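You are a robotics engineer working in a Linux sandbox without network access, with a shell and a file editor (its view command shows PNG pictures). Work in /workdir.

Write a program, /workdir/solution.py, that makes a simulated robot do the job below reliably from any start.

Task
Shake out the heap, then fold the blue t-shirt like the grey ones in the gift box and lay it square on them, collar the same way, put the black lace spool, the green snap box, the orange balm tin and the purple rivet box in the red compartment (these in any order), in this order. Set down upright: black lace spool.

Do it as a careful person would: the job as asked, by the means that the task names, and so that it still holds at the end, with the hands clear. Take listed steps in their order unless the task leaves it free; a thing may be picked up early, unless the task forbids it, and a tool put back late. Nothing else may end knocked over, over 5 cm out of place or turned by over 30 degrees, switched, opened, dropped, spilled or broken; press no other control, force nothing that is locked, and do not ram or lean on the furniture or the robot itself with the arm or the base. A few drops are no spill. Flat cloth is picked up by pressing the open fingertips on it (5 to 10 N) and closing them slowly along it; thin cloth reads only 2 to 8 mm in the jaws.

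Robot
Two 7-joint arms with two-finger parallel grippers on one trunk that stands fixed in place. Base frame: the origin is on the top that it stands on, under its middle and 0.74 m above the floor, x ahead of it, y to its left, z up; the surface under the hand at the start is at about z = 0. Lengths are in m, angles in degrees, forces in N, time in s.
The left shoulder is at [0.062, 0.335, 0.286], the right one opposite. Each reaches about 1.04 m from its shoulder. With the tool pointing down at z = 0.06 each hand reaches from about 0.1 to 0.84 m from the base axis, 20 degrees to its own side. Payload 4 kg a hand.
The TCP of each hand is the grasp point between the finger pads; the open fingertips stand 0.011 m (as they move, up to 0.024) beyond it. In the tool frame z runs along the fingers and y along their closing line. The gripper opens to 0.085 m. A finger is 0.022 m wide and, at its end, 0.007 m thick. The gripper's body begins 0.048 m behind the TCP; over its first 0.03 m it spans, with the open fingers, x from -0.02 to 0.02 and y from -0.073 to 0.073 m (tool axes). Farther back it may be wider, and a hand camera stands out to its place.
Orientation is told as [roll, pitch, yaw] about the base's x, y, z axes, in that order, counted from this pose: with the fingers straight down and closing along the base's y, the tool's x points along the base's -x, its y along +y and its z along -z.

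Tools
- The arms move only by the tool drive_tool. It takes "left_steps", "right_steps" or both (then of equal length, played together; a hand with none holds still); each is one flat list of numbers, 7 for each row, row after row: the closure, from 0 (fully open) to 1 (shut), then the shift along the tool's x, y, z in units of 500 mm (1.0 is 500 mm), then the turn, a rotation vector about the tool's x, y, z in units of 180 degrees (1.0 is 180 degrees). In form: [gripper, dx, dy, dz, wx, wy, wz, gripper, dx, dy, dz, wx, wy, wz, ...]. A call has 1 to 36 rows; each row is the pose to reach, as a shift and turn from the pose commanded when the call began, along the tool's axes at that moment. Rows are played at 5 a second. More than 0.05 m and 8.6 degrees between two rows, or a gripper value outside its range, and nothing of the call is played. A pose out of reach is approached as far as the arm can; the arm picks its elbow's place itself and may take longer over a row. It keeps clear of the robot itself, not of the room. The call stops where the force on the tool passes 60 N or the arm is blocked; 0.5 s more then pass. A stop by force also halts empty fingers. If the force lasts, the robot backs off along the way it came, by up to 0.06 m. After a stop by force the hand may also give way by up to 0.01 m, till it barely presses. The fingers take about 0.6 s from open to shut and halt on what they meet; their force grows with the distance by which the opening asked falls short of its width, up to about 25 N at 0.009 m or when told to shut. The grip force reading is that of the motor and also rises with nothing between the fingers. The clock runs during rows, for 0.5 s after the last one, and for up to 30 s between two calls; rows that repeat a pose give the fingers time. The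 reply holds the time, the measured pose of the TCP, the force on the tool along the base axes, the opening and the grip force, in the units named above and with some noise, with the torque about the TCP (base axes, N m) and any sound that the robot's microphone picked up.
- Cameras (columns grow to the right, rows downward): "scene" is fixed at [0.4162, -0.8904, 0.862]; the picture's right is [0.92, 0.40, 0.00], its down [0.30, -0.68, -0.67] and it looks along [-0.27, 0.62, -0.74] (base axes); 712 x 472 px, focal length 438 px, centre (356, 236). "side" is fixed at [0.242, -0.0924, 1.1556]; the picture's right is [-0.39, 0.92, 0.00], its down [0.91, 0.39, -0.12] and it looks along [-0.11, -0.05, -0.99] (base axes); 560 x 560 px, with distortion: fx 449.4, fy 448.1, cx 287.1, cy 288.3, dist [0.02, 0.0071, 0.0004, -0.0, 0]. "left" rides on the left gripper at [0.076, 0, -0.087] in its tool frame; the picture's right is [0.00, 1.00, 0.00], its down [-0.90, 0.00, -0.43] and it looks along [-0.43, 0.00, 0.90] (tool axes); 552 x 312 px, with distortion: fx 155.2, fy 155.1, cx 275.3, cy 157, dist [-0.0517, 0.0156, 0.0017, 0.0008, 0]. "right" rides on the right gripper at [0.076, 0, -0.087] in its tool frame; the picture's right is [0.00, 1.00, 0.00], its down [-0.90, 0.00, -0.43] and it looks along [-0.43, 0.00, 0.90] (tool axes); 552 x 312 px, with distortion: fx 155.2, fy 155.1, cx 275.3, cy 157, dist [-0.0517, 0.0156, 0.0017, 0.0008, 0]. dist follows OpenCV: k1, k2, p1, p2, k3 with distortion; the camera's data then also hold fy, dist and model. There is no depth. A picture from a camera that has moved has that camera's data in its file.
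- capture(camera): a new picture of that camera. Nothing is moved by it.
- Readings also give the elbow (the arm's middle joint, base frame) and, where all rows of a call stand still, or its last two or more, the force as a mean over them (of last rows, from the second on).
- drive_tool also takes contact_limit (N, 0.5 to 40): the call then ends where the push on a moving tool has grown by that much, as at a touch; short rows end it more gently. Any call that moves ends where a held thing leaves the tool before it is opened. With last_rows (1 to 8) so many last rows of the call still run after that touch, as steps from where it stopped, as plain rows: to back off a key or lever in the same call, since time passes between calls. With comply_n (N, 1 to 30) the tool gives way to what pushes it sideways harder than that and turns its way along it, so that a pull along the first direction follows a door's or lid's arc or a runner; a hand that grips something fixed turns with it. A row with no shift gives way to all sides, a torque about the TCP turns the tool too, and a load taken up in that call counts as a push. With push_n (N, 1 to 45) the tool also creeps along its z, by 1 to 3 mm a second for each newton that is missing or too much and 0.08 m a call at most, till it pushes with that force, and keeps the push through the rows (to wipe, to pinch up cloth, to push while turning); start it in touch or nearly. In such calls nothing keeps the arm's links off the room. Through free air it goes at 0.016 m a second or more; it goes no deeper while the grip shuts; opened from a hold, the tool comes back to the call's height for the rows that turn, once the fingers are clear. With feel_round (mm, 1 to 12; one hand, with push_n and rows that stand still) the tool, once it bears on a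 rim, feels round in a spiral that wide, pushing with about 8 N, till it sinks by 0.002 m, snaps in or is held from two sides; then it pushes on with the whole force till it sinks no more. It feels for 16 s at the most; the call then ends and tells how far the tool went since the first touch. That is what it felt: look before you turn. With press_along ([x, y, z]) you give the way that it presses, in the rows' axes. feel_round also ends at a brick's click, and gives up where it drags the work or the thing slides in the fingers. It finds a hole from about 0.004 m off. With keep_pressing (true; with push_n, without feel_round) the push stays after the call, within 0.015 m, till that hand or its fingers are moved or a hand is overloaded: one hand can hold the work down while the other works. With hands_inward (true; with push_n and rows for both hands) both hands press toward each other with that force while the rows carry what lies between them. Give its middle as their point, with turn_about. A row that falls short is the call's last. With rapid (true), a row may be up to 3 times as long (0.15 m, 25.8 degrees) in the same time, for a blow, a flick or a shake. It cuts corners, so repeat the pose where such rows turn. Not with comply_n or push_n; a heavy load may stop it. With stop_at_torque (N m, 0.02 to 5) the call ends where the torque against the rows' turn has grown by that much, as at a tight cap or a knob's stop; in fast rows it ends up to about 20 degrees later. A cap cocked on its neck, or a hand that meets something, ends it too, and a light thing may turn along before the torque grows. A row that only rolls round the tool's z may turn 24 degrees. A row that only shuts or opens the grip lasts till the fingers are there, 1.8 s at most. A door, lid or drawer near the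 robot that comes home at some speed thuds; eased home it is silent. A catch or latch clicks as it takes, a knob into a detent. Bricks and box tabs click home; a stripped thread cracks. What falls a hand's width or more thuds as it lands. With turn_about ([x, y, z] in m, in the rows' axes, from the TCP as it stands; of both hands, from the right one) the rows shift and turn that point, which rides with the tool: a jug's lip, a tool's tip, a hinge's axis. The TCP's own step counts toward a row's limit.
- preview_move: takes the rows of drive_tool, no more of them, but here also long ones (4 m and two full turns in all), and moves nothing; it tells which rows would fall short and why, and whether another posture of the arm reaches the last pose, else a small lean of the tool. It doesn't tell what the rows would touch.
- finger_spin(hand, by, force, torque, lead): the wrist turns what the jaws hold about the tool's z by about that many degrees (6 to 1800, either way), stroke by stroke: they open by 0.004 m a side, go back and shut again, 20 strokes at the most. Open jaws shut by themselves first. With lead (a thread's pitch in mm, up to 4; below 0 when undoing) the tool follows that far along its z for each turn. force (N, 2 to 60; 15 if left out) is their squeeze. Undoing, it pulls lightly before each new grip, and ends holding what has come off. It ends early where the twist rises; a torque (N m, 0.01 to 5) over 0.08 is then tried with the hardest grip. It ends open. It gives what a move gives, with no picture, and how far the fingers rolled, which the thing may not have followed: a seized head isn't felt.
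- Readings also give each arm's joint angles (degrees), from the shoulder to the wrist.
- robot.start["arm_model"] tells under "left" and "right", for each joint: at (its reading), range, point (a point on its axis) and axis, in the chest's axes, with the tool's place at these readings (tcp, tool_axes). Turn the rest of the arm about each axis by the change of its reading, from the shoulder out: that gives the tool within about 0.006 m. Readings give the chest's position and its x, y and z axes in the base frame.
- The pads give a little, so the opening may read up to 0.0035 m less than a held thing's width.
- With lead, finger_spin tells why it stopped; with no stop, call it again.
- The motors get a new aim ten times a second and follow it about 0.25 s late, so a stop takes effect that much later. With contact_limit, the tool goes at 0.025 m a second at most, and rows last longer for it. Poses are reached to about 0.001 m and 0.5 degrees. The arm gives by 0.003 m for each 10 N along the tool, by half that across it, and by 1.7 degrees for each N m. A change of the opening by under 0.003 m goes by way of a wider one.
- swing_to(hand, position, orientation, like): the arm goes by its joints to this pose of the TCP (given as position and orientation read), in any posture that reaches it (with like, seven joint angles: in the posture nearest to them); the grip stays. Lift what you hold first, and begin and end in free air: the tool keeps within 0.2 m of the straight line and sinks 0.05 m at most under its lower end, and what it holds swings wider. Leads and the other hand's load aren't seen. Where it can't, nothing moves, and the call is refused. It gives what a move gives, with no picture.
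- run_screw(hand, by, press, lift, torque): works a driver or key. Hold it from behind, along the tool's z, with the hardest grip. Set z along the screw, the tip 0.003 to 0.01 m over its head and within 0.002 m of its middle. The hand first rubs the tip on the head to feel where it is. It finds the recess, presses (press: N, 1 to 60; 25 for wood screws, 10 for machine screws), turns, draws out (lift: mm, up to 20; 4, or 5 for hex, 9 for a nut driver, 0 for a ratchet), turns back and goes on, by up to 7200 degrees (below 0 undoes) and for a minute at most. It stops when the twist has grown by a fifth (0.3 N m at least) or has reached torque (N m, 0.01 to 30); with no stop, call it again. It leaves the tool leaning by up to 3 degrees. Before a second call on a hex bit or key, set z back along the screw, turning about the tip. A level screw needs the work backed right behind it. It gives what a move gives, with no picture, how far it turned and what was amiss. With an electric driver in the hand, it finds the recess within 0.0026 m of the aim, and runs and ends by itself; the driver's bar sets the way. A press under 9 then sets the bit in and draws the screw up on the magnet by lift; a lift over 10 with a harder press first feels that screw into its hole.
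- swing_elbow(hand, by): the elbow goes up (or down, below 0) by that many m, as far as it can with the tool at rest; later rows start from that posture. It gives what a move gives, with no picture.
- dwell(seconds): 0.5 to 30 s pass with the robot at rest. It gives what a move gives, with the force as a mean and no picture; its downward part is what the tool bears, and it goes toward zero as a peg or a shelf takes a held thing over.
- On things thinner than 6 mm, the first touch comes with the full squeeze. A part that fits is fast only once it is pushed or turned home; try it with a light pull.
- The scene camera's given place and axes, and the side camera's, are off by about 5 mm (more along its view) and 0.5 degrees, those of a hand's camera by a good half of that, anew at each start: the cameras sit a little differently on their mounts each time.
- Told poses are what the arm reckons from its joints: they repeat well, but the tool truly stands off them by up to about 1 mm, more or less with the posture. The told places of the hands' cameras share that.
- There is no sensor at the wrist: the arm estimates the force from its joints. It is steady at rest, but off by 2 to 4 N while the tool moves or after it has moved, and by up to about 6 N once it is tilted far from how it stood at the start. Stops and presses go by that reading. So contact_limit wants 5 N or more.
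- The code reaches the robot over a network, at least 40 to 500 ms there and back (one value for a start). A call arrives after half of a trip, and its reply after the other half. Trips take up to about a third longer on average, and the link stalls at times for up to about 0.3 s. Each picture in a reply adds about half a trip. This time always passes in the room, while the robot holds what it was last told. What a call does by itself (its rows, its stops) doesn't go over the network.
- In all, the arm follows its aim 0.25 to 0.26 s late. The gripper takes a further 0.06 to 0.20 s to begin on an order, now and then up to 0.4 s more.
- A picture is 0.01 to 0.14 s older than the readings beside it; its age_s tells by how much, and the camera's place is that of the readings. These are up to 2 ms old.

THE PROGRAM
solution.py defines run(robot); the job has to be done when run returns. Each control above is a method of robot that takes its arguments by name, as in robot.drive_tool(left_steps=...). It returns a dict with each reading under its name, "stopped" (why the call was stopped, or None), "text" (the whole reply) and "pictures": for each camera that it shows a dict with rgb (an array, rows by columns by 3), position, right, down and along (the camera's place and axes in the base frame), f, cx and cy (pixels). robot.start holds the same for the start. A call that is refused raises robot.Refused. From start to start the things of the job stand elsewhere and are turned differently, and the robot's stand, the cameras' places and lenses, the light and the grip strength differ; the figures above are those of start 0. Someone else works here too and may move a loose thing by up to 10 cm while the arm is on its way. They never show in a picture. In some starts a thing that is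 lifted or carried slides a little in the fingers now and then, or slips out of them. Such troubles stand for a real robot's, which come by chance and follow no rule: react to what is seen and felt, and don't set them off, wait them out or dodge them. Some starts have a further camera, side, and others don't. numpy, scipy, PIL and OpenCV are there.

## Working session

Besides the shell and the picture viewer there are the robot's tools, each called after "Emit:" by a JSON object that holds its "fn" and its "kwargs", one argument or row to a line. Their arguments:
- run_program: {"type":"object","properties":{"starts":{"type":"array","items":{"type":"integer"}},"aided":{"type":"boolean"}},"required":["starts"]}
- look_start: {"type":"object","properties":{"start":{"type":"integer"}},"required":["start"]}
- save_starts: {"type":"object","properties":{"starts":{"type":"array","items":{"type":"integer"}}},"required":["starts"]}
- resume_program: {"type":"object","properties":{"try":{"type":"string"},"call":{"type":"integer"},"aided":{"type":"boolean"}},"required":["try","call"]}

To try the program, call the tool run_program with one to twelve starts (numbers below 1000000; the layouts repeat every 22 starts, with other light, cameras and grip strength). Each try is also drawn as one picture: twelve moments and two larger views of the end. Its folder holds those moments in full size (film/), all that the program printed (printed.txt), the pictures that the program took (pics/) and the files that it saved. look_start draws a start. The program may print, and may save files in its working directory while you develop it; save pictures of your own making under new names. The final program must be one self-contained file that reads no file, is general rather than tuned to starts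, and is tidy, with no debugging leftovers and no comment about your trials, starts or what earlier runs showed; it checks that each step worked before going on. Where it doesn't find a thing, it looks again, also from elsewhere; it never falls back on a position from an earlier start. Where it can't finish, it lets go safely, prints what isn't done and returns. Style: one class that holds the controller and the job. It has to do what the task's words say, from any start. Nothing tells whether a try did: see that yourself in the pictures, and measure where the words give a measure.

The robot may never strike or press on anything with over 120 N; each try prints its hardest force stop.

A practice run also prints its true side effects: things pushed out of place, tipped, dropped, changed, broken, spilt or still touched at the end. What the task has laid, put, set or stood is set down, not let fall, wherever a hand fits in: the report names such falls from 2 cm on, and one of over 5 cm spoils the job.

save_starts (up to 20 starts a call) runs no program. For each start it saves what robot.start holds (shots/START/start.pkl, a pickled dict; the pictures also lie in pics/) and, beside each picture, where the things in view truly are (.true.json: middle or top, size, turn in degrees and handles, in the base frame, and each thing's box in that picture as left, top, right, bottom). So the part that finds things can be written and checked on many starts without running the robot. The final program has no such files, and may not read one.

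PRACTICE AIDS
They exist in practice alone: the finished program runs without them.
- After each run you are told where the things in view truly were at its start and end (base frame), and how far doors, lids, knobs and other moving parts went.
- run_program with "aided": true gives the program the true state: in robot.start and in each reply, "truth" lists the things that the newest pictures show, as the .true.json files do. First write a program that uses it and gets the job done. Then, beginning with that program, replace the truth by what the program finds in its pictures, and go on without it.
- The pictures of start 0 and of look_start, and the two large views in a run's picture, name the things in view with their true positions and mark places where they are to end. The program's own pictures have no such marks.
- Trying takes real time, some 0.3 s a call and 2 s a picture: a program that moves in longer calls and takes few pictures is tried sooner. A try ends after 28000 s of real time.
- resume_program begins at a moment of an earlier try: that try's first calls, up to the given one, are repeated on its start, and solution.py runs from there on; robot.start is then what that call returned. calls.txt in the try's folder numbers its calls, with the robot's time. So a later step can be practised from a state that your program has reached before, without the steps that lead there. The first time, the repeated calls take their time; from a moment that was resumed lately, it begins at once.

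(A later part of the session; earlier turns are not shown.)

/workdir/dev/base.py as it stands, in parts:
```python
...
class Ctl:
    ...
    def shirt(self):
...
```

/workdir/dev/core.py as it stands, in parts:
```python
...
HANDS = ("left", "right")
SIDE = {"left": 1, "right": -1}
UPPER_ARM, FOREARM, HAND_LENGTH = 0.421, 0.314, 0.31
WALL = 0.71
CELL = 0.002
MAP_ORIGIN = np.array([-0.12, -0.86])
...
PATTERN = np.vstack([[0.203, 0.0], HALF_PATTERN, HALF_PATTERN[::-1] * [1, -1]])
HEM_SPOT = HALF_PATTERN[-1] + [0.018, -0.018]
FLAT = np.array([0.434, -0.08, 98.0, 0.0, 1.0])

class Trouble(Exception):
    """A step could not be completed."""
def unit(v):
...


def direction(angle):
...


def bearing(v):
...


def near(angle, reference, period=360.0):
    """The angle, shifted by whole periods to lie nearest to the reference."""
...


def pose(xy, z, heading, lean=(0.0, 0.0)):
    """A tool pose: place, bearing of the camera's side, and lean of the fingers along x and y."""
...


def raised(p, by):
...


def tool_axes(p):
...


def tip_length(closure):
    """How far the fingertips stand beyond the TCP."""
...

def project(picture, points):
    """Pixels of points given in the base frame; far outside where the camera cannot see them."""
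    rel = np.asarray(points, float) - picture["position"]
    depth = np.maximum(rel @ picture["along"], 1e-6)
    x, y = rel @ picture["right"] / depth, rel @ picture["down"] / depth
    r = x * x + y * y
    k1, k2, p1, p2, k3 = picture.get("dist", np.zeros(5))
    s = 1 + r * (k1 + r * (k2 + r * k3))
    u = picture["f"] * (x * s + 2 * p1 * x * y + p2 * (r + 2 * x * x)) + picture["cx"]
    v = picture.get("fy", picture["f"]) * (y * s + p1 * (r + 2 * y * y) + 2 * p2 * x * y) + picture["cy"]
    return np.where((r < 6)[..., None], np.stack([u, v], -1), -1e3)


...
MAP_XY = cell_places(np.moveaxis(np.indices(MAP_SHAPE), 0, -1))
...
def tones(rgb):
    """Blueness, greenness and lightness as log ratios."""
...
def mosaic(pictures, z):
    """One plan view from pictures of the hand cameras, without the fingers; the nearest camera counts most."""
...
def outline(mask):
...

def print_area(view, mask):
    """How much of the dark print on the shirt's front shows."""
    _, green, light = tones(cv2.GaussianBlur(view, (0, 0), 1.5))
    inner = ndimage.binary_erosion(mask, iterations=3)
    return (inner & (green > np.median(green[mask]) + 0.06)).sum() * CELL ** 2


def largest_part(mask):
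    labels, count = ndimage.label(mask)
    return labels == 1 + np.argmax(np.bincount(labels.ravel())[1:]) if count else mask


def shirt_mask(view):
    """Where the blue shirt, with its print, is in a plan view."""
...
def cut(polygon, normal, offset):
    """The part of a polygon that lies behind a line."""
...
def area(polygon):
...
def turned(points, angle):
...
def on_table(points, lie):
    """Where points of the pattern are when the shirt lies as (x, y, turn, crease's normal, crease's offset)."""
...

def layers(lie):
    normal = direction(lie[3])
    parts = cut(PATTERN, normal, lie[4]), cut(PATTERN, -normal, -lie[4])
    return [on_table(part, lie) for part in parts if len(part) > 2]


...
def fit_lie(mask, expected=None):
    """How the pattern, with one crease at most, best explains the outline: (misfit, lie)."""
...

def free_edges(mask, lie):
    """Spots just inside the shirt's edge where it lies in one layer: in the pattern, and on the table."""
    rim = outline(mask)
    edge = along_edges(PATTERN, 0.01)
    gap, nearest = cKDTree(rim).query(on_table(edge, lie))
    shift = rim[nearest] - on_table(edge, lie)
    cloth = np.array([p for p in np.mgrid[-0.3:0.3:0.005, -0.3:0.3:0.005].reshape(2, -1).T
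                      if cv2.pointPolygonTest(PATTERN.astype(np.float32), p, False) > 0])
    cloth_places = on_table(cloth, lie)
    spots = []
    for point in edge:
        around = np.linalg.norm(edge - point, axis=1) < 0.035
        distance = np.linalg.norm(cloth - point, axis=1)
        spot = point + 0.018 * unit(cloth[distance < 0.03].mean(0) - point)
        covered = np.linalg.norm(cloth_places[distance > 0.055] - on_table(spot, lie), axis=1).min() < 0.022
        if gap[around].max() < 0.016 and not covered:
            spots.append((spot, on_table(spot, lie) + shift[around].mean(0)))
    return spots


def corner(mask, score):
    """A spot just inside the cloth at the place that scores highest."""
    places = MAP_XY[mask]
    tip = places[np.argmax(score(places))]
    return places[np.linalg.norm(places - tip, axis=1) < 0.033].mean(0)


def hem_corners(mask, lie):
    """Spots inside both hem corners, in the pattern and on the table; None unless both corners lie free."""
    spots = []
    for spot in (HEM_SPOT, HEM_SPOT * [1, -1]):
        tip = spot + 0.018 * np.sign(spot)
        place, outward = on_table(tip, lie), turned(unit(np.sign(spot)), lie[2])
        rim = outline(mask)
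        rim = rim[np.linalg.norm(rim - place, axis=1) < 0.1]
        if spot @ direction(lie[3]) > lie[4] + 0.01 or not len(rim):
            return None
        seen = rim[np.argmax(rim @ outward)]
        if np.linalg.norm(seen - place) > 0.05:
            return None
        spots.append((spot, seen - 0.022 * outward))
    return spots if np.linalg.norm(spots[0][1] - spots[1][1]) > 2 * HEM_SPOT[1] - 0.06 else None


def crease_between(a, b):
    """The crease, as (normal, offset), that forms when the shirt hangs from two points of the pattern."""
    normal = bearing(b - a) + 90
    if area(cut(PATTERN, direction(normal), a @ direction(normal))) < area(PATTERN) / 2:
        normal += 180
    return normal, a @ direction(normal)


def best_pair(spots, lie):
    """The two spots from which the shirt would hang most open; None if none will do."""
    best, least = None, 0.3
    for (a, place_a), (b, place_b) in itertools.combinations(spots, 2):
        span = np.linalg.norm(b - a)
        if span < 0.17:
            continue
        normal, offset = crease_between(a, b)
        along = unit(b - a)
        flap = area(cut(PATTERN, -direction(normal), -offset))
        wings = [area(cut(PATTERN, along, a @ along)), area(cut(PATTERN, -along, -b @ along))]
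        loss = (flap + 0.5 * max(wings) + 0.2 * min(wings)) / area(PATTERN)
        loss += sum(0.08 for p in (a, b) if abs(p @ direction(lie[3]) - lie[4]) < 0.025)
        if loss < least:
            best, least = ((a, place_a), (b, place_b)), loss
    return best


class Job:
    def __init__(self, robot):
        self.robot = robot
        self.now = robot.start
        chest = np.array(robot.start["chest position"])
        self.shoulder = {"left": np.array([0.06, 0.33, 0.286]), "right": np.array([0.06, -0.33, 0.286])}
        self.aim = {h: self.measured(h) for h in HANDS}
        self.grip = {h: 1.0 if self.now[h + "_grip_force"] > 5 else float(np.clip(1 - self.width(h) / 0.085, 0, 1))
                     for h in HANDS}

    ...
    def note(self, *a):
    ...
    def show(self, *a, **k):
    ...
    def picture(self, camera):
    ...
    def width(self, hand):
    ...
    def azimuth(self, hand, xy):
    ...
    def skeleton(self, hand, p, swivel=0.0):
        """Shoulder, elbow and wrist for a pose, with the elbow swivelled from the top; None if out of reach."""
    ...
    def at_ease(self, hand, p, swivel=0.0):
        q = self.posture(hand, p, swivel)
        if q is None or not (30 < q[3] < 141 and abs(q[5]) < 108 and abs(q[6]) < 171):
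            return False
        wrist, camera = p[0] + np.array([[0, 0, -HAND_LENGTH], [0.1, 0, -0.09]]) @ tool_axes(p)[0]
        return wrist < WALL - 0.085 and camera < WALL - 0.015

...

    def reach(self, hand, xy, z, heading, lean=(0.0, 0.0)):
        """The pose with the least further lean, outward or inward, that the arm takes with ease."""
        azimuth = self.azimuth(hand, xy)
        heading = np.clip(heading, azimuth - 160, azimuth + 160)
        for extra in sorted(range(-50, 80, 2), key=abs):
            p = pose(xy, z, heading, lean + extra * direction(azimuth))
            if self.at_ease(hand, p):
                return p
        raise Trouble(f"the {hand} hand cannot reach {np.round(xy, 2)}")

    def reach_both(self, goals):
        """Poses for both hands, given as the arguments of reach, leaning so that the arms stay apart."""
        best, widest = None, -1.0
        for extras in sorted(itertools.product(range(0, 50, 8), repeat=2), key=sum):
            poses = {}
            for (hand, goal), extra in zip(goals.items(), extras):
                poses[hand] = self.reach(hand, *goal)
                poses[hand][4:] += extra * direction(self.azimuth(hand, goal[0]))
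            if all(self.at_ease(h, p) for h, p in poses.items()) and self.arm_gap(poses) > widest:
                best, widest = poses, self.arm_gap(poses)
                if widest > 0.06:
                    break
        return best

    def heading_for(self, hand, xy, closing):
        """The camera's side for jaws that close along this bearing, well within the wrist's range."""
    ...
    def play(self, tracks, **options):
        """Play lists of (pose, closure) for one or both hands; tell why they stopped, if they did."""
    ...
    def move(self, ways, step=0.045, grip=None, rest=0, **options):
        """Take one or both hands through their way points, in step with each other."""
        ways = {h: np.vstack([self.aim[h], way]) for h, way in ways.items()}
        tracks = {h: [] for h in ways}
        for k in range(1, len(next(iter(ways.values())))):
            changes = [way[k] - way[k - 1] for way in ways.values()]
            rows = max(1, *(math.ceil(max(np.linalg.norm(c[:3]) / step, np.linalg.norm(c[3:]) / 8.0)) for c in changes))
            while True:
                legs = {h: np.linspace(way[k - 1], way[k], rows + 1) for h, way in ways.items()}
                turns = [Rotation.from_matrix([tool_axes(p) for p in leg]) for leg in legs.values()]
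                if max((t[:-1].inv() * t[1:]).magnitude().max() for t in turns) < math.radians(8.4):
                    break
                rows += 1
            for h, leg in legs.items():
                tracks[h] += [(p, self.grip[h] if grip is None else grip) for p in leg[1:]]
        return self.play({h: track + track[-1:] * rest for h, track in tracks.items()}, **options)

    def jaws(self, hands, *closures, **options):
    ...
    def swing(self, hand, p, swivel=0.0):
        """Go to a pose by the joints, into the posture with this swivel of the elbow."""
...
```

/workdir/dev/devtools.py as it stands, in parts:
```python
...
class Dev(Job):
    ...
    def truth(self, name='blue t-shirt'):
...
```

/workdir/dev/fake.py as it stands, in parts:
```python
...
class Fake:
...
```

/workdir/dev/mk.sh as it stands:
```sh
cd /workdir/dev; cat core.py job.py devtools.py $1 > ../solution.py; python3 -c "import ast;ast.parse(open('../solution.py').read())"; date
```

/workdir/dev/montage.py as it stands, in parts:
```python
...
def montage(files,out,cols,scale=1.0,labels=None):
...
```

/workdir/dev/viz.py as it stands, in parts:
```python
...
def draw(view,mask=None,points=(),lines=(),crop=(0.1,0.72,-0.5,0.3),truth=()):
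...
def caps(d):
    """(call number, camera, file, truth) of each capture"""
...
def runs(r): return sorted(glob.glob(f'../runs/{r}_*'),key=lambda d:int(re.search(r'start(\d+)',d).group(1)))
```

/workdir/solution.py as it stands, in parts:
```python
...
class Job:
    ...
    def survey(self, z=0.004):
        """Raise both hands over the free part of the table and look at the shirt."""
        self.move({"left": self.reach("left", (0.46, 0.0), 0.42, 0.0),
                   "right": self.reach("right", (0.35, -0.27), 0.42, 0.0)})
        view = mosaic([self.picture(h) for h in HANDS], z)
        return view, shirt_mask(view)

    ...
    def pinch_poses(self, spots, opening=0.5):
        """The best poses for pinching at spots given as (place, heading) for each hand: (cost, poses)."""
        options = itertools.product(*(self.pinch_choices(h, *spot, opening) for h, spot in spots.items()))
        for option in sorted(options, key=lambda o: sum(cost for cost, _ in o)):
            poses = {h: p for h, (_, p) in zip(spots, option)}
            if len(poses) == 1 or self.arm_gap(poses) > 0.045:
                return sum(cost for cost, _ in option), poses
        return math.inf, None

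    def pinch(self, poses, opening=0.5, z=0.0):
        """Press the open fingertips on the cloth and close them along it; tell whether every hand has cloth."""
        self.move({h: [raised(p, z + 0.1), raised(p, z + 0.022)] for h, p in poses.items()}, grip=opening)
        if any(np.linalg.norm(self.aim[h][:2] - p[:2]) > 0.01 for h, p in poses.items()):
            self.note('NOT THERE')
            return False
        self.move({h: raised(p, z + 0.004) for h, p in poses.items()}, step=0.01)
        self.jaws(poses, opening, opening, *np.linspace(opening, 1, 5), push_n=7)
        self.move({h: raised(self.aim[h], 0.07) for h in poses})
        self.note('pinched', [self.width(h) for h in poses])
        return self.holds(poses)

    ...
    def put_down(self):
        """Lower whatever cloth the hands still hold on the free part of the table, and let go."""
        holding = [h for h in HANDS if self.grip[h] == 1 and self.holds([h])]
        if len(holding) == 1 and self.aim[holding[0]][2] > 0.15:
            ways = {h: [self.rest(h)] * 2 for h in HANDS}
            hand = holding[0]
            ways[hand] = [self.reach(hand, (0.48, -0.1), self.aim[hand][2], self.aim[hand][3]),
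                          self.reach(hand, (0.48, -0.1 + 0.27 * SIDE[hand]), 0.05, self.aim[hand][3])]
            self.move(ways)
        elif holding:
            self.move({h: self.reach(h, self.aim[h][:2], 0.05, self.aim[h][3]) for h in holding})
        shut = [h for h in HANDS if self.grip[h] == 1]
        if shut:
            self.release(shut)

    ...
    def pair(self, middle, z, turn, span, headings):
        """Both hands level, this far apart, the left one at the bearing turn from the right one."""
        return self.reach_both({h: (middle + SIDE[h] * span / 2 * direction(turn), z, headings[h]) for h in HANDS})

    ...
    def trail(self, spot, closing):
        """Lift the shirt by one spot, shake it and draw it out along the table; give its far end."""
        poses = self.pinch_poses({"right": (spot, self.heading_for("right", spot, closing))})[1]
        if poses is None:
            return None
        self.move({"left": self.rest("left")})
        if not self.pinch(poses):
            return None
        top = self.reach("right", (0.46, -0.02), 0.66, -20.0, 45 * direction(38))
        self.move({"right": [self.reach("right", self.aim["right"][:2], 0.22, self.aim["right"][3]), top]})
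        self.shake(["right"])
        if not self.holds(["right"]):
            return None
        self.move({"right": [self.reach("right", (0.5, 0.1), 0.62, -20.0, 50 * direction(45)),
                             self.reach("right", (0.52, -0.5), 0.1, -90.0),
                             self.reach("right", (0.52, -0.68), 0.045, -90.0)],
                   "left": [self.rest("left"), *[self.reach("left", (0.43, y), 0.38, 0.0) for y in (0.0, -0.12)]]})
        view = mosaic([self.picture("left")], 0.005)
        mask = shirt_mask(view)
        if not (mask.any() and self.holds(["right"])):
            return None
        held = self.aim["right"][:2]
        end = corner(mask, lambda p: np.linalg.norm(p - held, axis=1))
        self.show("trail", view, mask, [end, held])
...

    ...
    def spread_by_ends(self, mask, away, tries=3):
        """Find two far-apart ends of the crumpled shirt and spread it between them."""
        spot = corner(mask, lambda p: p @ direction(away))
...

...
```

View /workdir/dev/m1.png

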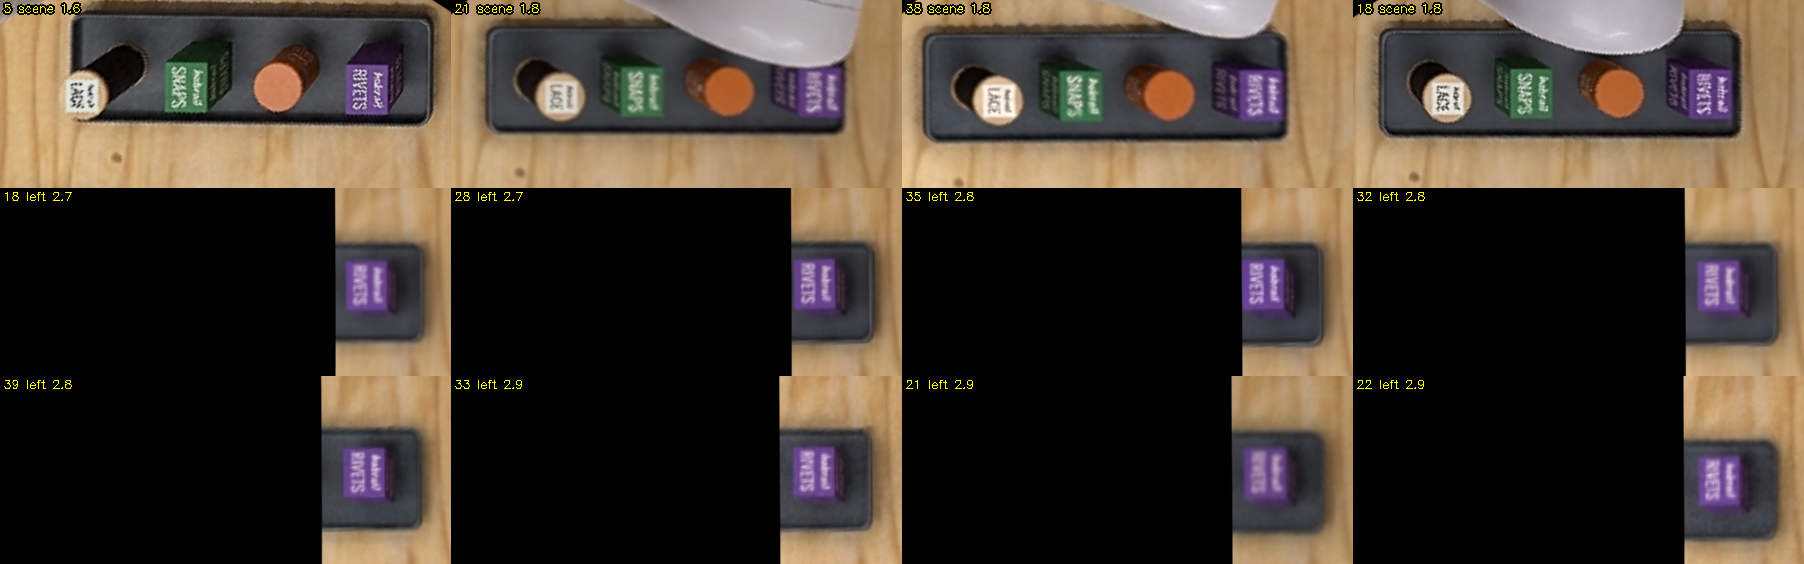

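```bash
cd /workdir/dev && cp job.py job_v1.py && cp core.py core_v1.py && python3 - <<'E'
s=open('core.py').read()
def rep(a,b):
    global s
    assert s.count(a)==1,a
    s=s.replace(a,b)
def cutout(a,b,new=''):
    global s
    i=s.index(a);j=s.index(b,i);s=s[:i]+new+s[j:]
rep("WALL = 0.71\n","""HAND_CORNERS = np.array([(x, side * y, z) for side in (1, -1) for x, y, z in (
    (0.105, 0.03, -0.09), (0.025, 0.066, -0.06), (-0.025, 0.066, -0.06), (0.085, 0.05, -0.2), (-0.07, 0.03, -0.12))])
WALL, SHELF_EDGE, SHELF_HEIGHT = 0.69, 0.34, 0.875
""")
rep("FLAT = np.array([0.434, -0.08, 98.0, 0.0, 1.0])","PRINT = np.mgrid[0.08:0.121:0.02, -0.05:0.051:0.02].reshape(2, -1).T\nFLAT = np.array([0.425, -0.085, 94.0, 0.0, 1.0])")
rep("def project(picture, points):",'''def by_tips(p, closure=1.0):
    """The pose that brings the lowest edge of the fingertips, rather than the TCP, to the place of p."""
    axes = tool_axes(p)
    tip = tip_length(closure) * axes[:, 2] - 0.011 * np.clip(5 * axes[2, 0], -1, 1) * axes[:, 0]
    return p - [*tip, 0, 0, 0]


def overstep(p):
    """How far the hand comes too near to the wall ahead and to the shelf above, as a change of pose."""
    axes = tool_axes(p)
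    wrist = p[:3] - HAND_LENGTH * axes[:, 2] + 0.05
    ahead = max(wrist[0], p[0] + (HAND_CORNERS @ axes[0]).max()) - WALL
    above = min(wrist[0] - SHELF_EDGE, wrist[2] - SHELF_HEIGHT)
    return np.maximum([ahead, 0, above, 0, 0, 0], 0)


def project(picture, points):''')
cutout("def print_area(","def largest_part(")
rep("def layers(lie):",'''def local(points, frame):
    """Points of the table in a frame given as (x, y, turn)."""
    return turned(np.asarray(points) - frame[:2], -frame[2])


def placed(points, frame):
    return turned(points, frame[2]) + frame[:2]


def layers(lie):''')
cutout("def hem_corners(","def crease_between(",'''def face_up(view, mask, lie):
    """Whether the larger part of the shirt lies with its front up, judged by where the print shows."""
    green = tones(cv2.GaussianBlur(view, (0, 0), 1.5))[1]
    shown = ndimage.binary_erosion(mask, iterations=3) & (green > np.median(green[mask]) + 0.06)
    shown = MAP_XY[ndimage.binary_opening(shown, iterations=2)]
    parts, vote = [part.astype(np.float32) for part in layers(lie)], 0.0
    for point, place in zip(PRINT, on_table(PRINT, lie)):
        seen = len(shown) and np.linalg.norm(shown - place, axis=1).min() < 0.035
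        uncovered = sum(cv2.pointPolygonTest(part, place, False) > 0 for part in parts) < 2
        vote += np.sign(lie[4] - point @ direction(lie[3])) * (1.0 if seen else -0.5 * uncovered)
    return vote > 0


def hem_corners(mask, lie):
    """Spots inside both hem corners, in the pattern and on the table, and how much of a corner is missing."""
    spots, missing, rim = [], 0.0, outline(mask)
    for spot in (HEM_SPOT, HEM_SPOT * [1, -1]):
        tip = spot + 0.018 * np.sign(spot)
        place = on_table(tip, lie)
        outward = unit(place - on_table(tip - 0.05 * np.sign(spot), lie))
        around = rim[np.linalg.norm(rim - place, axis=1) < 0.1]
        others = on_table(CLOTH[np.linalg.norm(CLOTH - tip, axis=1) > 0.13], lie)
        if not len(around) or np.linalg.norm(others - on_table(spot, lie), axis=1).min() < 0.025:
            return None, math.inf
        seen = around[np.argmax(around @ outward - 0.3 * np.linalg.norm(around - place, axis=1))]
        missing = max(missing, np.linalg.norm(seen - place))
        spots.append((spot, corner(mask, lambda p: -np.linalg.norm(p - seen, axis=1))))
    return spots, missing


''')
cutout("    cloth = np.array([p for p in np.mgrid","    cloth_places =")
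i=s.index("def free_edges");j=s.index("def corner(");s=s[:i]+s[i:j].replace("on_table(cloth,","on_table(CLOTH,").replace("norm(cloth - ","norm(CLOTH - ").replace("unit(cloth[","unit(CLOTH[")+s[j:]
rep("HEM_SPOT = ","""CLOTH = np.array([p for p in np.mgrid[-0.3:0.3:0.005, -0.3:0.3:0.005].reshape(2, -1).T
                  if cv2.pointPolygonTest(PATTERN.astype(np.float32), p, False) > 0])
HEM_SPOT = """)
cutout("def best_pair(","class Job:",'''def good_pairs(spots, lie):
    """Pairs of spots from which the shirt would hang well open, the best first."""
    pairs = []
    for (a, place_a), (b, place_b) in itertools.combinations(spots, 2):
        if np.linalg.norm(b - a) < 0.2 or np.linalg.norm(place_b - place_a) < 0.17:
            continue
        normal, offset = crease_between(a, b)
        along = unit(b - a)
        flap = area(cut(PATTERN, -direction(normal), -offset))
        wings = [area(cut(PATTERN, along, a @ along)), area(cut(PATTERN, -along, -b @ along))]
        loss = (flap + 0.7 * max(wings) + 0.3 * min(wings)) / area(PATTERN)
        loss += sum(0.08 for p in (a, b) if abs(p @ direction(lie[3]) - lie[4]) < 0.025)
        if loss < 0.33:
            pairs.append((loss, ((a, place_a), (b, place_b))))
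    return [pair for _, pair in sorted(pairs, key=lambda entry: entry[0])[:40:5]]


''')
rep('''        chest = np.array(robot.start["chest position"])\n''','')
cutout("        wrist, camera = p[0] +","    def reach(self",'''        return not overstep(p).any() and np.linalg.norm(self.limbs(hand, p)[:, :2], axis=1).min() > 0.12

    def limbs(self, hand, p):
        """Middles of balls, 0.1 m across, that fill the arm and the hand."""
        joints = [self.shoulder[hand] * [1, 1, 0], *self.skeleton(hand, p), p[:3] - 0.08 * tool_axes(p)[:, 2]]
        bulges = np.array([[0.06, 0, -0.09], [0.04, 0, -0.2], [-0.02, 0, -0.12], [0, 0.02, -0.06], [0, -0.02, -0.06]])
        return np.vstack([np.linspace(a, b, 15) for a, b in zip(joints, joints[1:])] + [p[:3] + bulges @ tool_axes(p).T])

    def arm_gap(self, poses):
        """About how far the two arms stay from each other."""
        left, right = (self.limbs(h, poses[h]) for h in HANDS)
        return cKDTree(left).query(right)[0].min() - 0.1

''')
rep("tracks[h] += [(p, self.grip[h] if","tracks[h] += [(p - overstep(p), self.grip[h] if")
rep("if widest > 0.06:","if widest > 0.05:")
open('core.py','w').write(s)
E
cat > job.py <<'E'

    # ------------------------------------------------------------------ taking hold of cloth

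    def survey(self, z=0.004):
        """Raise both hands over the free part of the table and look at the shirt."""
        self.move({"left": self.reach("left", (0.44, 0.04), 0.42, 0.0),
                   "right": self.reach("right", (0.35, -0.27), 0.42, 0.0)})
        view = mosaic([self.picture(h) for h in HANDS], z)
        return view, shirt_mask(view)

    def rest(self, hand):
        return self.reach(hand, (0.42, {"left": 0.33, "right": -0.5}[hand]), 0.4, 0.0)

    def grasps(self, hand, xy, heading, turns, closure, z=0.0):
        """Poses with both fingertips level at a place, as (cost, pose), the most upright first."""
        choices = []
        for turn, lean in itertools.product(turns, range(-35, 36, 5)):
            p = by_tips(pose(xy, z, heading + turn, lean * direction(heading + turn)), closure)
            if abs(p[3] - self.azimuth(hand, xy)) < 160 and self.at_ease(hand, p):
                choices.append((abs(near(turn, 0, 180)) / 3 + abs(turn) / 90 + abs(lean) + lean ** 2 / 100, p))
        return sorted(choices, key=lambda choice: choice[0])[:40]

    def pinch_poses(self, spots, turns=range(-90, 91, 15), closure=0.5):
        """The best poses for pinching at spots given as (place, heading) for each hand: (cost, poses)."""
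        options = itertools.product(*(self.grasps(h, *spot, turns, closure) for h, spot in spots.items()))
        for option in sorted(options, key=lambda o: sum(cost for cost, _ in o)):
            poses = {h: p for h, (_, p) in zip(spots, option)}
            if len(poses) == 1 or self.arm_gap(poses) > 0.045:
                return sum(cost for cost, _ in option), poses
        return math.inf, None

    def pinch(self, poses, closure=0.5, sweep=(0.0, 0.0), thickness=0.004):
        """Press the open fingertips on the cloth and close them along it; tell whether every hand has cloth."""
        self.move({h: [raised(p, 0.12), raised(p, thickness + 0.02)] for h, p in poses.items()}, grip=closure)
        if any(np.linalg.norm(self.aim[h][:2] - p[:2]) > 0.01 or self.aim[h][2] > p[2] + 0.05 for h, p in poses.items()):
            self.note('NOT THERE')
            return False
        self.move({h: raised(p, thickness) for h, p in poses.items()}, step=0.01)
        self.play({h: [(self.aim[h] + share * pose(sweep, 0, 0), closure + share * (1 - closure))
                       for share in (0, 0, 0, 0.25, 0.5, 0.75, 1, 1)] for h in poses}, push_n=7)
        self.note('pinched', [self.width(h) for h in poses])
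        return self.holds(poses)

    def holds(self, hands):
        return all(self.width(h) > 0.0008 for h in hands)

    def shake(self, hands, depth):
        self.play({h: [(raised(self.aim[h], -dz), 1.0) for dz in (depth, depth, 0, 0) * 2] for h in hands}, rapid=True)

    def release(self, hands, closure=0.4, away=(0.0, 0.0)):
        """Open the fingers, draw them off the cloth and raise them."""
        way = [(0, 0), (0, 0), (0.3, 0.002), (0.65, 0.005), (1, 0.012), (1, 0.05), (1, 0.09)]
        self.play({h: [(self.aim[h] + pose(share * np.asarray(away), dz, 0), closure) for share, dz in way] for h in hands})

    def put_down(self):
        """Lower whatever cloth the hands still hold on the free part of the table, and let go."""
        shut = [h for h in HANDS if self.grip[h] == 1]
        holding = [h for h in shut if self.holds([h])]
        if len(holding) == 1 and (self.aim[holding[0]][2] > 0.2 or self.aim[holding[0]][1] < -0.45):
            hand = holding[0]
            ways = {h: [raised(self.aim[h], max(0.3 - self.aim[h][2], 0)), self.rest(h), self.rest(h)] for h in HANDS}
            ways[hand][1:] = [self.reach(hand, (0.48, y), z, self.aim[hand][3]) for y, z in ((-0.2, 0.45), (0.15, 0.05))]
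            self.move(ways)
        elif holding:
            self.move({h: self.reach(h, self.aim[h][:2], min(0.05, self.aim[h][2]), self.aim[h][3], self.aim[h][4:])
                       for h in holding})
        if shut:
            self.release(shut)

    # ------------------------------------------------------------------ shaking out

    def pair(self, middle, z, turn, span, headings):
        """Both hands level, this far apart, the left one at the bearing turn from the right one."""
        return self.reach_both({h: (middle + SIDE[h] * span / 2 * direction(turn), z, headings[h]) for h in HANDS})

    def pair_now(self):
        left, right = self.aim["left"][:2], self.aim["right"][:2]
        return (left + right) / 2, near(bearing(left - right), 90), np.linalg.norm(left - right)

    def move_pair(self, stages, **options):
        return self.move({h: [stage[h] for stage in stages] for h in HANDS}, **options)

    def trail(self, spot, closing):
        """Lift the shirt by one spot, shake it and draw it out along the table; give its far end."""
        poses = self.pinch_poses({"right": (spot, self.heading_for("right", spot, closing))})[1]
        if poses is None:
            return None
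        self.move({"left": self.rest("left")})
        if not self.pinch(poses):
            return None
        top = self.reach("right", (0.46, -0.02), 0.66, -20.0, 45 * direction(38))
        self.move({"right": [raised(self.aim["right"], 0.06),
                             self.reach("right", self.aim["right"][:2], 0.22, self.aim["right"][3]), top]})
        if self.holds(["right"]):
            self.shake(["right"], 0.12)
        if not self.holds(["right"]):
            return None
        self.move({"right": [self.reach("right", (0.5, 0.1), 0.62, -20.0, 50 * direction(45)),
                             self.reach("right", (0.52, -0.5), 0.1, -90.0),
                             self.reach("right", (0.52, -0.68), 0.045, -90.0)],
                   "left": [self.rest("left"), *[self.reach("left", (0.43, y), 0.38, 0.0) for y in (0.0, -0.12)]]})
        view = mosaic([self.picture("left")], 0.005)
        mask = shirt_mask(view)
        if not (mask.any() and self.holds(["right"])):
            return None
        held = self.aim["right"][:2]
        end = corner(mask, lambda p: np.linalg.norm(p - held, axis=1))
        self.show("trail", view, mask, [end, held])
        self.note("length", np.linalg.norm(end - held))
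        return end

    def spread(self, headings, turn, widest, length, start, end):
        """Lift the shirt held in both hands, stretch and shake it, and draw it flat from start to end."""
        middle, turn_now, span = self.pair_now()
        span = min(span, widest) - 0.02
        before = {h: self.aim[h][3] for h in HANDS}
        above, top = np.array([0.43, -0.05]), np.clip(length + 0.09, 0.48, 0.54)
        stages = []
        for rise, share in ((0.1, 0), (0.4, 0), (0.7, 0.1), (0.9, 0.25), (1, 0.5), (1, 0.75), (1, 1)):
            stages.append(self.pair(middle + rise * (above - middle), 0.03 + rise * (top - 0.03),
                                    turn_now + share * (turn - turn_now), span,
                                    {h: before[h] + share * (headings[h] - before[h]) for h in HANDS}))
        if self.move_pair(stages) or not self.holds(HANDS):
            return False
        apart = pose((widest + 0.02 - span) / 2 * direction(turn), 0, 0)
        taut = self.move({h: self.aim[h] + SIDE[h] * apart for h in HANDS}, contact_limit=6)
        span = self.pair_now()[2] - 0.012
        self.note('span', span, widest, bool(taut))
        self.move_pair([self.pair(above, top, turn, span, headings)])
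        self.shake(HANDS, 0.07)
        self.picture('scene')
        if not self.holds(HANDS):
            return False
        way = [(0, min(length + 0.06, top)), (0.35, length - 0.04), (0.92, 0.07), (1, 0.034)]
        stages = [self.pair(start + share * (end - start), z, turn, span, headings) for share, z in way]
        if self.move_pair(stages[:1]) or self.move_pair(stages[1:]) or not self.holds(HANDS):
            return False
        self.release(HANDS, away=0.02 * unit(end - start))
        return True

    def spread_by_ends(self, mask, away, tries):
        """Find two far-apart ends of the crumpled shirt and spread it between them."""
        spot = corner(mask, lambda p: p @ direction(away))
        closing = bearing(spot - MAP_XY[mask].mean(0)) + 90
        for left_over in reversed(range(tries)):
            spot, closing = self.trail(spot, closing), 0.0
            if spot is None:
                return
            if np.linalg.norm(spot - self.aim["right"][:2]) > 0.44 or not left_over:
                break
            self.release(["right"])
        poses = self.pinch_poses({"left": (spot, -90.0)})[1]
        if poses and self.pinch(poses):
            self.spread(dict.fromkeys(HANDS, -90.0), 90.0, 0.54, 0.35, np.array([0.2, -0.1]), np.array([0.61, -0.1]))

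    def plan_spread(self, picks, lie, front_up):
        """How to spread the shirt by two spots, each given in the pattern and on the table.

        Gives the poses for the pinch, the arguments of spread and the way the shirt will lie; None if out of reach.
        By its hem it is laid face down where it is folded; else face up, since the next spread turns it over.
        """
        plans = []
        for right, left in (picks, picks[::-1]):
            a, b = right[0], left[0]
            normal, offset = crease_between(a, b)
            span, line = np.linalg.norm(b - a), near(bearing(left[1] - right[1]), 90)
            by_hem = max(a[0], b[0]) < HEM_SPOT[0] + 0.02
            if by_hem:
                end, drawn = placed((a + b) / 2, FLAT), FLAT[2] + 180
                start = end + (0.0, 0.54)
            elif span < 0.37:
                start, end, drawn = np.array([0.49, 0.29]), np.array([0.45, -0.33]), 270.0
            else:
                start, end, drawn = np.array([0.2, -0.1]), np.array([0.63, -0.1]), 0.0
            turn = near(bearing(b - a) + drawn - normal + 180 * (front_up == by_hem), 90) if drawn else 90.0
            wanted, headings = {}, {}
            for hand, (point, place) in zip(HANDS, (left, right)):
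                grain = near(bearing(on_table(point + 0.001 * (b - a), lie) - on_table(point, lie)), line)
                easy = (self.azimuth(hand, place) + self.azimuth(hand, (start + end) / 2) + grain - turn) / 2
                wanted[hand] = place, near(grain, easy, 180)
                headings[hand] = wanted[hand][1] + turn - grain
            cost, poses = self.pinch_poses(wanted) if abs(line - 90) < 110 else (0, None)
            if poses:
                length = offset - (PATTERN @ direction(normal)).min()
                result = np.array([*(end - turned((a + b) / 2, drawn - normal)), drawn - normal, normal, offset + by_hem])
                plans.append((cost + abs(line - 90) / 10 + abs(turn - line) / 10,
                              poses, (headings, turn, span, length, start, end), result))
        return min(plans, key=lambda plan: plan[0])[1:] if plans else None

    def open_out(self, expected=None):
        """Shake the shirt out and spread it until it lies flat, face down, ready to be folded."""
        for attempt in range(self.attempts):
            view, mask = self.survey()
            openness = mask.sum() * CELL ** 2 / area(PATTERN)
            plan, picks, lie = None, (), FLAT
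            if openness > 0.35:
                misfit, lie = fit_lie(mask, expected)
                front_up = face_up(view, mask, lie)
                hem, missing = hem_corners(mask, lie)
                self.note('STATE', attempt, 'misfit', misfit, 'open', openness, 'up', front_up, 'missing', missing, lie)
                in_place = abs(near(lie[2] - FLAT[2], 0)) < 10 and np.linalg.norm(lie[:2] - FLAT[:2]) < 0.04
                if in_place and openness > 0.92 and missing < 0.025 and not front_up:
                    self.show('flat', view, mask, [], layers(lie))
                    return mask, lie
                if misfit < 0.23:
                    for picks in [hem] * int(missing < 0.05) + good_pairs(free_edges(mask, lie), lie):
                        plan = self.plan_spread(picks, lie, front_up)
                        if plan:
                            break
            self.show('state', view, mask, [p[1] for p in picks] if plan else [], layers(lie))
            expected = None
            if not plan:
                self.spread_by_ends(mask, bearing((0.4, 0.05) - MAP_XY[mask].mean(0)), 2 if openness < 0.35 else 1)
            elif self.pinch(plan[0]) and self.spread(*plan[1]):
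                expected = plan[2]
            self.put_down()
        raise Trouble("the shirt could not be spread flat")

    # ------------------------------------------------------------------ folding

    def fold(self, edges, inward, bend, height):
        """Lay an edge over a crease. The edge is given as two entries of (place, distance from the crease)."""
        way, closure = direction(inward), self.fold_closure
        half = 0.0425 * (1 - closure)
        plans = []
        for entries in (edges, edges[::-1]):
            spots = {h: place + (half + 0.005) * way for h, (place, _) in zip(HANDS, entries)}
            cost, poses = self.pinch_poses({h: (xy, self.heading_for(h, xy, inward)) for h, xy in spots.items()},
                                           (-180, 0, 180), closure)
            plans.append((cost, poses, dict(zip(HANDS, entries))))
        _, poses, entries = min(plans, key=lambda plan: plan[0])
        if poses is None:
            self.note('NO FOLD POSES', edges)
        if poses is None or not self.pinch(poses, closure, half * way):
            return False
        bite = 2 * half + 0.007
        ends = self.reach_both({h: (place + (2 * distance - bite - bend) * way, height, poses[h][3],
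                                    poses[h][4:] / 2 - self.fold_tilt * way) for h, (place, distance) in entries.items()})
        arcs = {h: [raised(self.aim[h] + (1 - math.cos(t)) / 2 * (by_tips(ends[h]) - self.aim[h]),
                           0.75 * (distance - bite + 0.01) * math.sin(t)) for t in np.linspace(0, math.pi, 13)[1:]]
                for h, (_, distance) in entries.items()}
        if self.move(arcs, step=0.03) or not self.holds(HANDS):
            return False
        self.picture('scene'); self.picture('right')
        self.release(HANDS, 0.72, 0.035 * way)
        return True

    def fold_side(self, mask, lie, side, crease):
        """Fold one side in, by its hem corner and its sleeve, at this distance from the middle line."""
        cloth = local(MAP_XY[mask], lie) * [1, side]

        def edge(u):
            return cloth[np.abs(cloth[:, 0] - u) < 0.004, 1].max(initial=0.0)

        hem = cloth[np.abs(cloth[:, 1] - 0.14) < 0.01, 0].min() + 0.022
        sleeve = max(np.arange(0.085, 0.14, 0.005), key=lambda u: edge(u) + 0.5 * u)
        edges = []
        for u in (hem, sleeve):
            v = edge(u) - max(0.0, placed([u, side * edge(u)], lie)[0] - (WALL - 0.05))
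            edges.append((placed([u, side * v], lie), v - crease))
        return self.fold(edges, lie[2] - 90 * side, 0.007, 0.018)

    def fold_in_half(self, mask, lie):
        """Lay the hem on the shoulders."""
        cloth = local(MAP_XY[mask], lie)
        collar, hem = cloth[:, 0].max(), cloth[cloth[:, 0] < cloth[:, 0].min() + 0.05]
        edges = []
        for v in (np.percentile(hem[:, 1], 1) + 0.028, np.percentile(hem[:, 1], 99) - 0.028):
            u = hem[np.abs(hem[:, 1] - v) < 0.006, 0].min()
            edges.append((placed([u, v], lie), (collar - 0.008 - u) / 2))
        return self.fold(edges, lie[2], 0.0, 0.028)

    def carry_to_pile(self, mask, lie, pile, length):
        """Take the folded shirt by its fold, turn it face up and draw it on to the pile."""
        cloth = local(MAP_XY[mask], lie)
        across = np.mean(np.percentile(cloth[:, 1], [2, 98]))
        edge = placed([cloth[np.abs(cloth[:, 1] - across) < 0.015, 0].min(), across], lie)
        way, closure = direction(lie[2]), self.carry_closure
        half = 0.0425 * (1 - closure)
        bite = 2 * half - 0.004
        grasp = by_tips(pose(edge + (half - 0.006) * way, 0.006, lie[2] + 90, 10 * way), closure)
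        self.move({"left": self.rest("left")})
        if not self.pinch({"right": grasp}, closure, half * way, 0.008):
            return False
        self.picture('scene'); self.picture('right')
        hang, ahead, heading = length - bite, direction(pile[2]), pile[2] - 90
        self.move({"right": [pose(edge + 0.08 * way, 0.12, grasp[3]), pose(edge + 0.16 * way, 0.33, grasp[3])]}, step=0.03)
        self.picture('scene')
        stations = [(0.16, hang + 0.04, 0), (0.1, hang - 0.02, 10), (0.03, 0.11, 30), (-0.04, 0.04, 45), (bite - length / 2, 0.026, 50)]
        lay = [by_tips(pose(pile[:2] + u * ahead, PILE_HEIGHT + z, heading, lean * ahead)) for u, z, lean in stations]
        self.move({"right": [pose((0.42, -0.42), 0.33, heading + 60), lay[0]]}, step=0.03)
        self.picture('scene')
        if self.move({"right": lay[1:]}, step=0.02) or not self.holds(["right"]):
            return False
        self.picture('scene'); self.picture('right')
        self.release(["right"], 0.55, -(bite + 0.02) * ahead)
        return True

    # ------------------------------------------------------------------ small things

    def look_from(self, xy, z, heading=0.0):
        """A picture from the right hand, with its camera about over a place."""
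        xy = np.asarray(xy) - 0.076 * direction(heading)
        options = self.grasps("right", xy, heading, (0,), 0.0, z)
        self.move({"right": options[0][1] if options else self.reach("right", xy, z, heading)}, grip=0.0)
        return self.picture("right")

    def stow(self, name, slot):
        self.look_from((0.24, 0.15), 0.26)
        place, turn = self.find(name)
        grasp = self.grasps("right", place, near(turn, 0, 180), (0,), 0.5, 0.014)[0][1]
        grasp[:2] = place - 0.012 * tool_axes(grasp)[:2, 2]
        self.move({"right": raised(grasp, 0.07)}, grip=0.1)
        self.picture("right")
        self.move({"right": grasp}, step=0.025)
        self.jaws(["right"], 0.3, 0.45, 1.0)
        self.note('item width', self.width('right'))
        box = self.box
        heading = near(box[2], 0, 180)
        change = heading - grasp[3]
        goal = pose(placed([0, slot], box) + turned(grasp[:2] - place, change), grasp[2], heading, turned(grasp[4:], change))
        way = [raised(grasp, 0.03)]
        way += [pose(xy, grasp[2] + dz, grasp[3], grasp[4:]) for xy, dz in (((0.36, 0.08), 0.03), ((0.4, -0.3), 0.03), ((0.4, -0.37), 0.06))]
        if self.move({"right": way + [raised(goal, 0.06)]}):
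            self.picture('right'); self.picture('scene')
            self.move({"right": raised(self.aim["right"], 0.2)}, grip=0.0); self.picture('right')
            return
        self.picture("right")
        self.move({"right": raised(goal, 0.015)}, step=0.02)
        self.move({"right": raised(goal, -0.004)}, contact_limit=6)
        opened = 1 - (self.width("right") + 0.009) / 0.085
        self.jaws(["right"], opened, opened)
        self.move({"right": [raised(goal, 0.08), pose((0.38, -0.3), 0.2, 0.0)]})
E
sed -i 's/^WOOD = /PILE_HEIGHT = 0.046\nWOOD = /' core.py
cat > e5.py <<'E'

def find(self, name):
    t=self.truth(name); return np.array(t['centre'][:2]), (t['yaw']+90 if 'box' in name else 0.0)
Dev.find=find
def look_box(j):
    j.look_from((0.22,-0.57),0.38)
    t=j.truth('red compartment'); j.box=np.array([*t['top'][:2], near(t['yaw']+90,0,180)])
    j.note('TRUTH',[(t['name'],t.get('centre') or t.get('top'),t.get('yaw'),t.get('size')) for t in j.now['truth']])
    return np.array([*placed([-0.18,0],j.box), j.box[2]])
def folds(j,mask,lie):
    for side in (-1,1):
        ok=j.fold_side(mask,lie,side,0.102); j.put_down()
        view,mask=j.survey(0.008); j.show('side',view,mask,[],layers(lie)); j.note('FOLD',side,ok)
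        if not ok: return None
    ok=j.fold_in_half(mask,lie); j.put_down()
    view,mask=j.survey(0.012); j.show('half',view,mask); j.note('FOLD half',ok); j.picture('scene')
    return mask if ok else None
def carry(j,mask,lie):
    pile=look_box(j)
    ok=j.carry_to_pile(mask,lie,pile,0.235); j.note('CARRY',ok); j.put_down()
    p=j.look_from(pile[:2]+[0.06,0],0.3); v=mosaic([p],0.06); j.show('pile',v,None,[],[placed(np.array([[1,1],[1,-1],[-1,-1],[-1,1]])*[0.1175,0.104],pile)]); j.picture('scene')
def items(j):
    j.move({'left':j.rest('left')+[0.08,0,0,0,0,0]})
    look_box(j); j.look_from(j.box[:2],0.2)
    j.swing('right',j.reach('right',(0.38,-0.3),0.25,0.0))
    for name,slot in (('purple rivet box',-0.084),('orange balm tin',-0.028),('green snap box',0.028),('black lace spool',0.084)):
        j.stow(name,slot)
    j.look_from(j.box[:2],0.2); look_box(j)
def run(robot):
    import os,re,traceback
    j=Dev(robot); j.attempts=6
    k=int(abs(robot.start['left_position'][0]*1e4)+0.5)
    j.fold_tilt=(30,0)[k%3==0]; j.fold_closure=(0.6,0.5)[k//3%2]; j.carry_closure=(0.3,0.5)[k//6%2]
    j.note('VARIANT',j.fold_tilt,j.fold_closure,j.carry_closure)
    j.swing('left', j.reach('left',(0.44,0.1),0.4,0.0))
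    j.swing('right', j.reach('right',(0.35,-0.27),0.42,0.0))
    try:
        mask,lie=j.open_out()
        mask=folds(j,mask,lie)
        if mask is not None: carry(j,mask,lie)
    except Exception: j.note('ERROR',traceback.format_exc())
    try: items(j)
    except Exception: j.note('ERROR',traceback.format_exc())
E
cat > t2.py <<'E'
from fake import *
from viz import caps,runs,draw,montage
import os,time
D=[(d,[(c[0],c[1],os.path.abspath(c[2]),c[3]) for c in caps(d)]) for d in runs('006')];os.chdir('tmp')
f=Fake();L=[];N=[]
def fresh():
    j=S.Dev(f);j.now=dict(f.r);j.grip={h:0. for h in S.HANDS};j.swing('left', j.reach('left',(0.44,0.04),0.42,0.0));j.swing('right', j.reach('right',(0.35,-0.27),0.42,0.0));return j
for d,cs in D:
    for a,b in list(zip(cs,cs[1:]))[1:]:
        if (a[1],b[1])!=('left','right') or b[0]!=a[0]+1: continue
        f.pics=[a[2],b[2]];j=fresh();j.attempts=1;t=time.time();j.fold_tilt=30;j.fold_closure=0.6;j.carry_closure=0.3
        name=d.split('start')[1]+' %d'%b[0];notes=[]
        j.note=lambda *a:notes.append(a)
        j.show=lambda n,v,m=None,p=(),l=():(L.append(draw(v,m,p,l,crop=(0.12,0.72,-0.45,0.25))),N.append(name+' '+n+''.join(' m%.2f up%d h%.3f'%(x[3],x[7],x[9]) for x in notes if x[0]=='STATE')))
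        j.spread_by_ends=lambda *a:None
        try:
            m,lie=j.open_out();print(name,'flat',[j.fold_side(m,lie,s,0.102) for s in (-1,1)])
        except S.Trouble as e:
            if 'flat' not in str(e):print(name,e)
os.chdir('..');montage(L,'m1.png',8,0.34,N)
E
sh mk.sh e5.py; time python3 t2.py | cut -c1-190
```

```text
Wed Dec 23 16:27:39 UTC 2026
WARN t=28.6 {'gap'} {'left': [0.29, -0.35, 0.12, 0.0, 7.84, -22.68], 'right': [0.61, -0.35, 0.12, 160.0, 0.0, 0.0]}
WARN t=277.4 {'gap'} {'left': [0.28, -0.35, 0.12, 0.0, 7.52, -22.79], 'right': [0.62, -0.35, 0.12, 160.0, 4.0, 0.0]}
WARN t=337.4 {'gap'} {'left': [0.28, -0.35, 0.12, 0.0, 7.52, -22.79], 'right': [0.62, -0.35, 0.12, 160.0, 4.0, 0.0]}Traceback (most recent call last):
  File "/workdir/dev/t2.py", line 17, in <module>
    m,lie=j.open_out();print(name,'flat',[j.fold_side(m,lie,s,0.102) for s in (-1,1)])
                                          ~~~~~~~~~~~^^^^^^^^^^^^^^^
  File "/workdir/solution.py", line 793, in fold_side
    return self.fold(edges, lie[2] - 90 * side, 0.007, 0.018)
           ~~~~~~~~~^^^^^^^^^^^^^^^^^^^^^^^^^^^^^^^^^^^^^^^^^
  File "/workdir/solution.py", line 776, in fold
    self.picture('scene'); self.picture('right')
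                           ~~~~~~~~~~~~^^^^^^^^^
  File "/workdir/solution.py", line 396, in picture
    return balanced(self.call("capture", camera=camera)["pictures"][camera])
                    ~~~~~~~~~^^^^^^^^^^^^^^^^^^^^^^^^^^
  File "/workdir/solution.py", line 880, in call
    r = super().call(name, **a)
  File "/workdir/solution.py", line 391, in call
    reply = getattr(self.robot, name)(**arguments)
  File "/workdir/dev/fake.py", line 40, in capture
    p=load(s.pics.pop(0))
           ~~~~~~~~~~^^^
IndexError: pop from empty list

real	0m58.946s
user	0m58.474s
sys	0m0.760s
```

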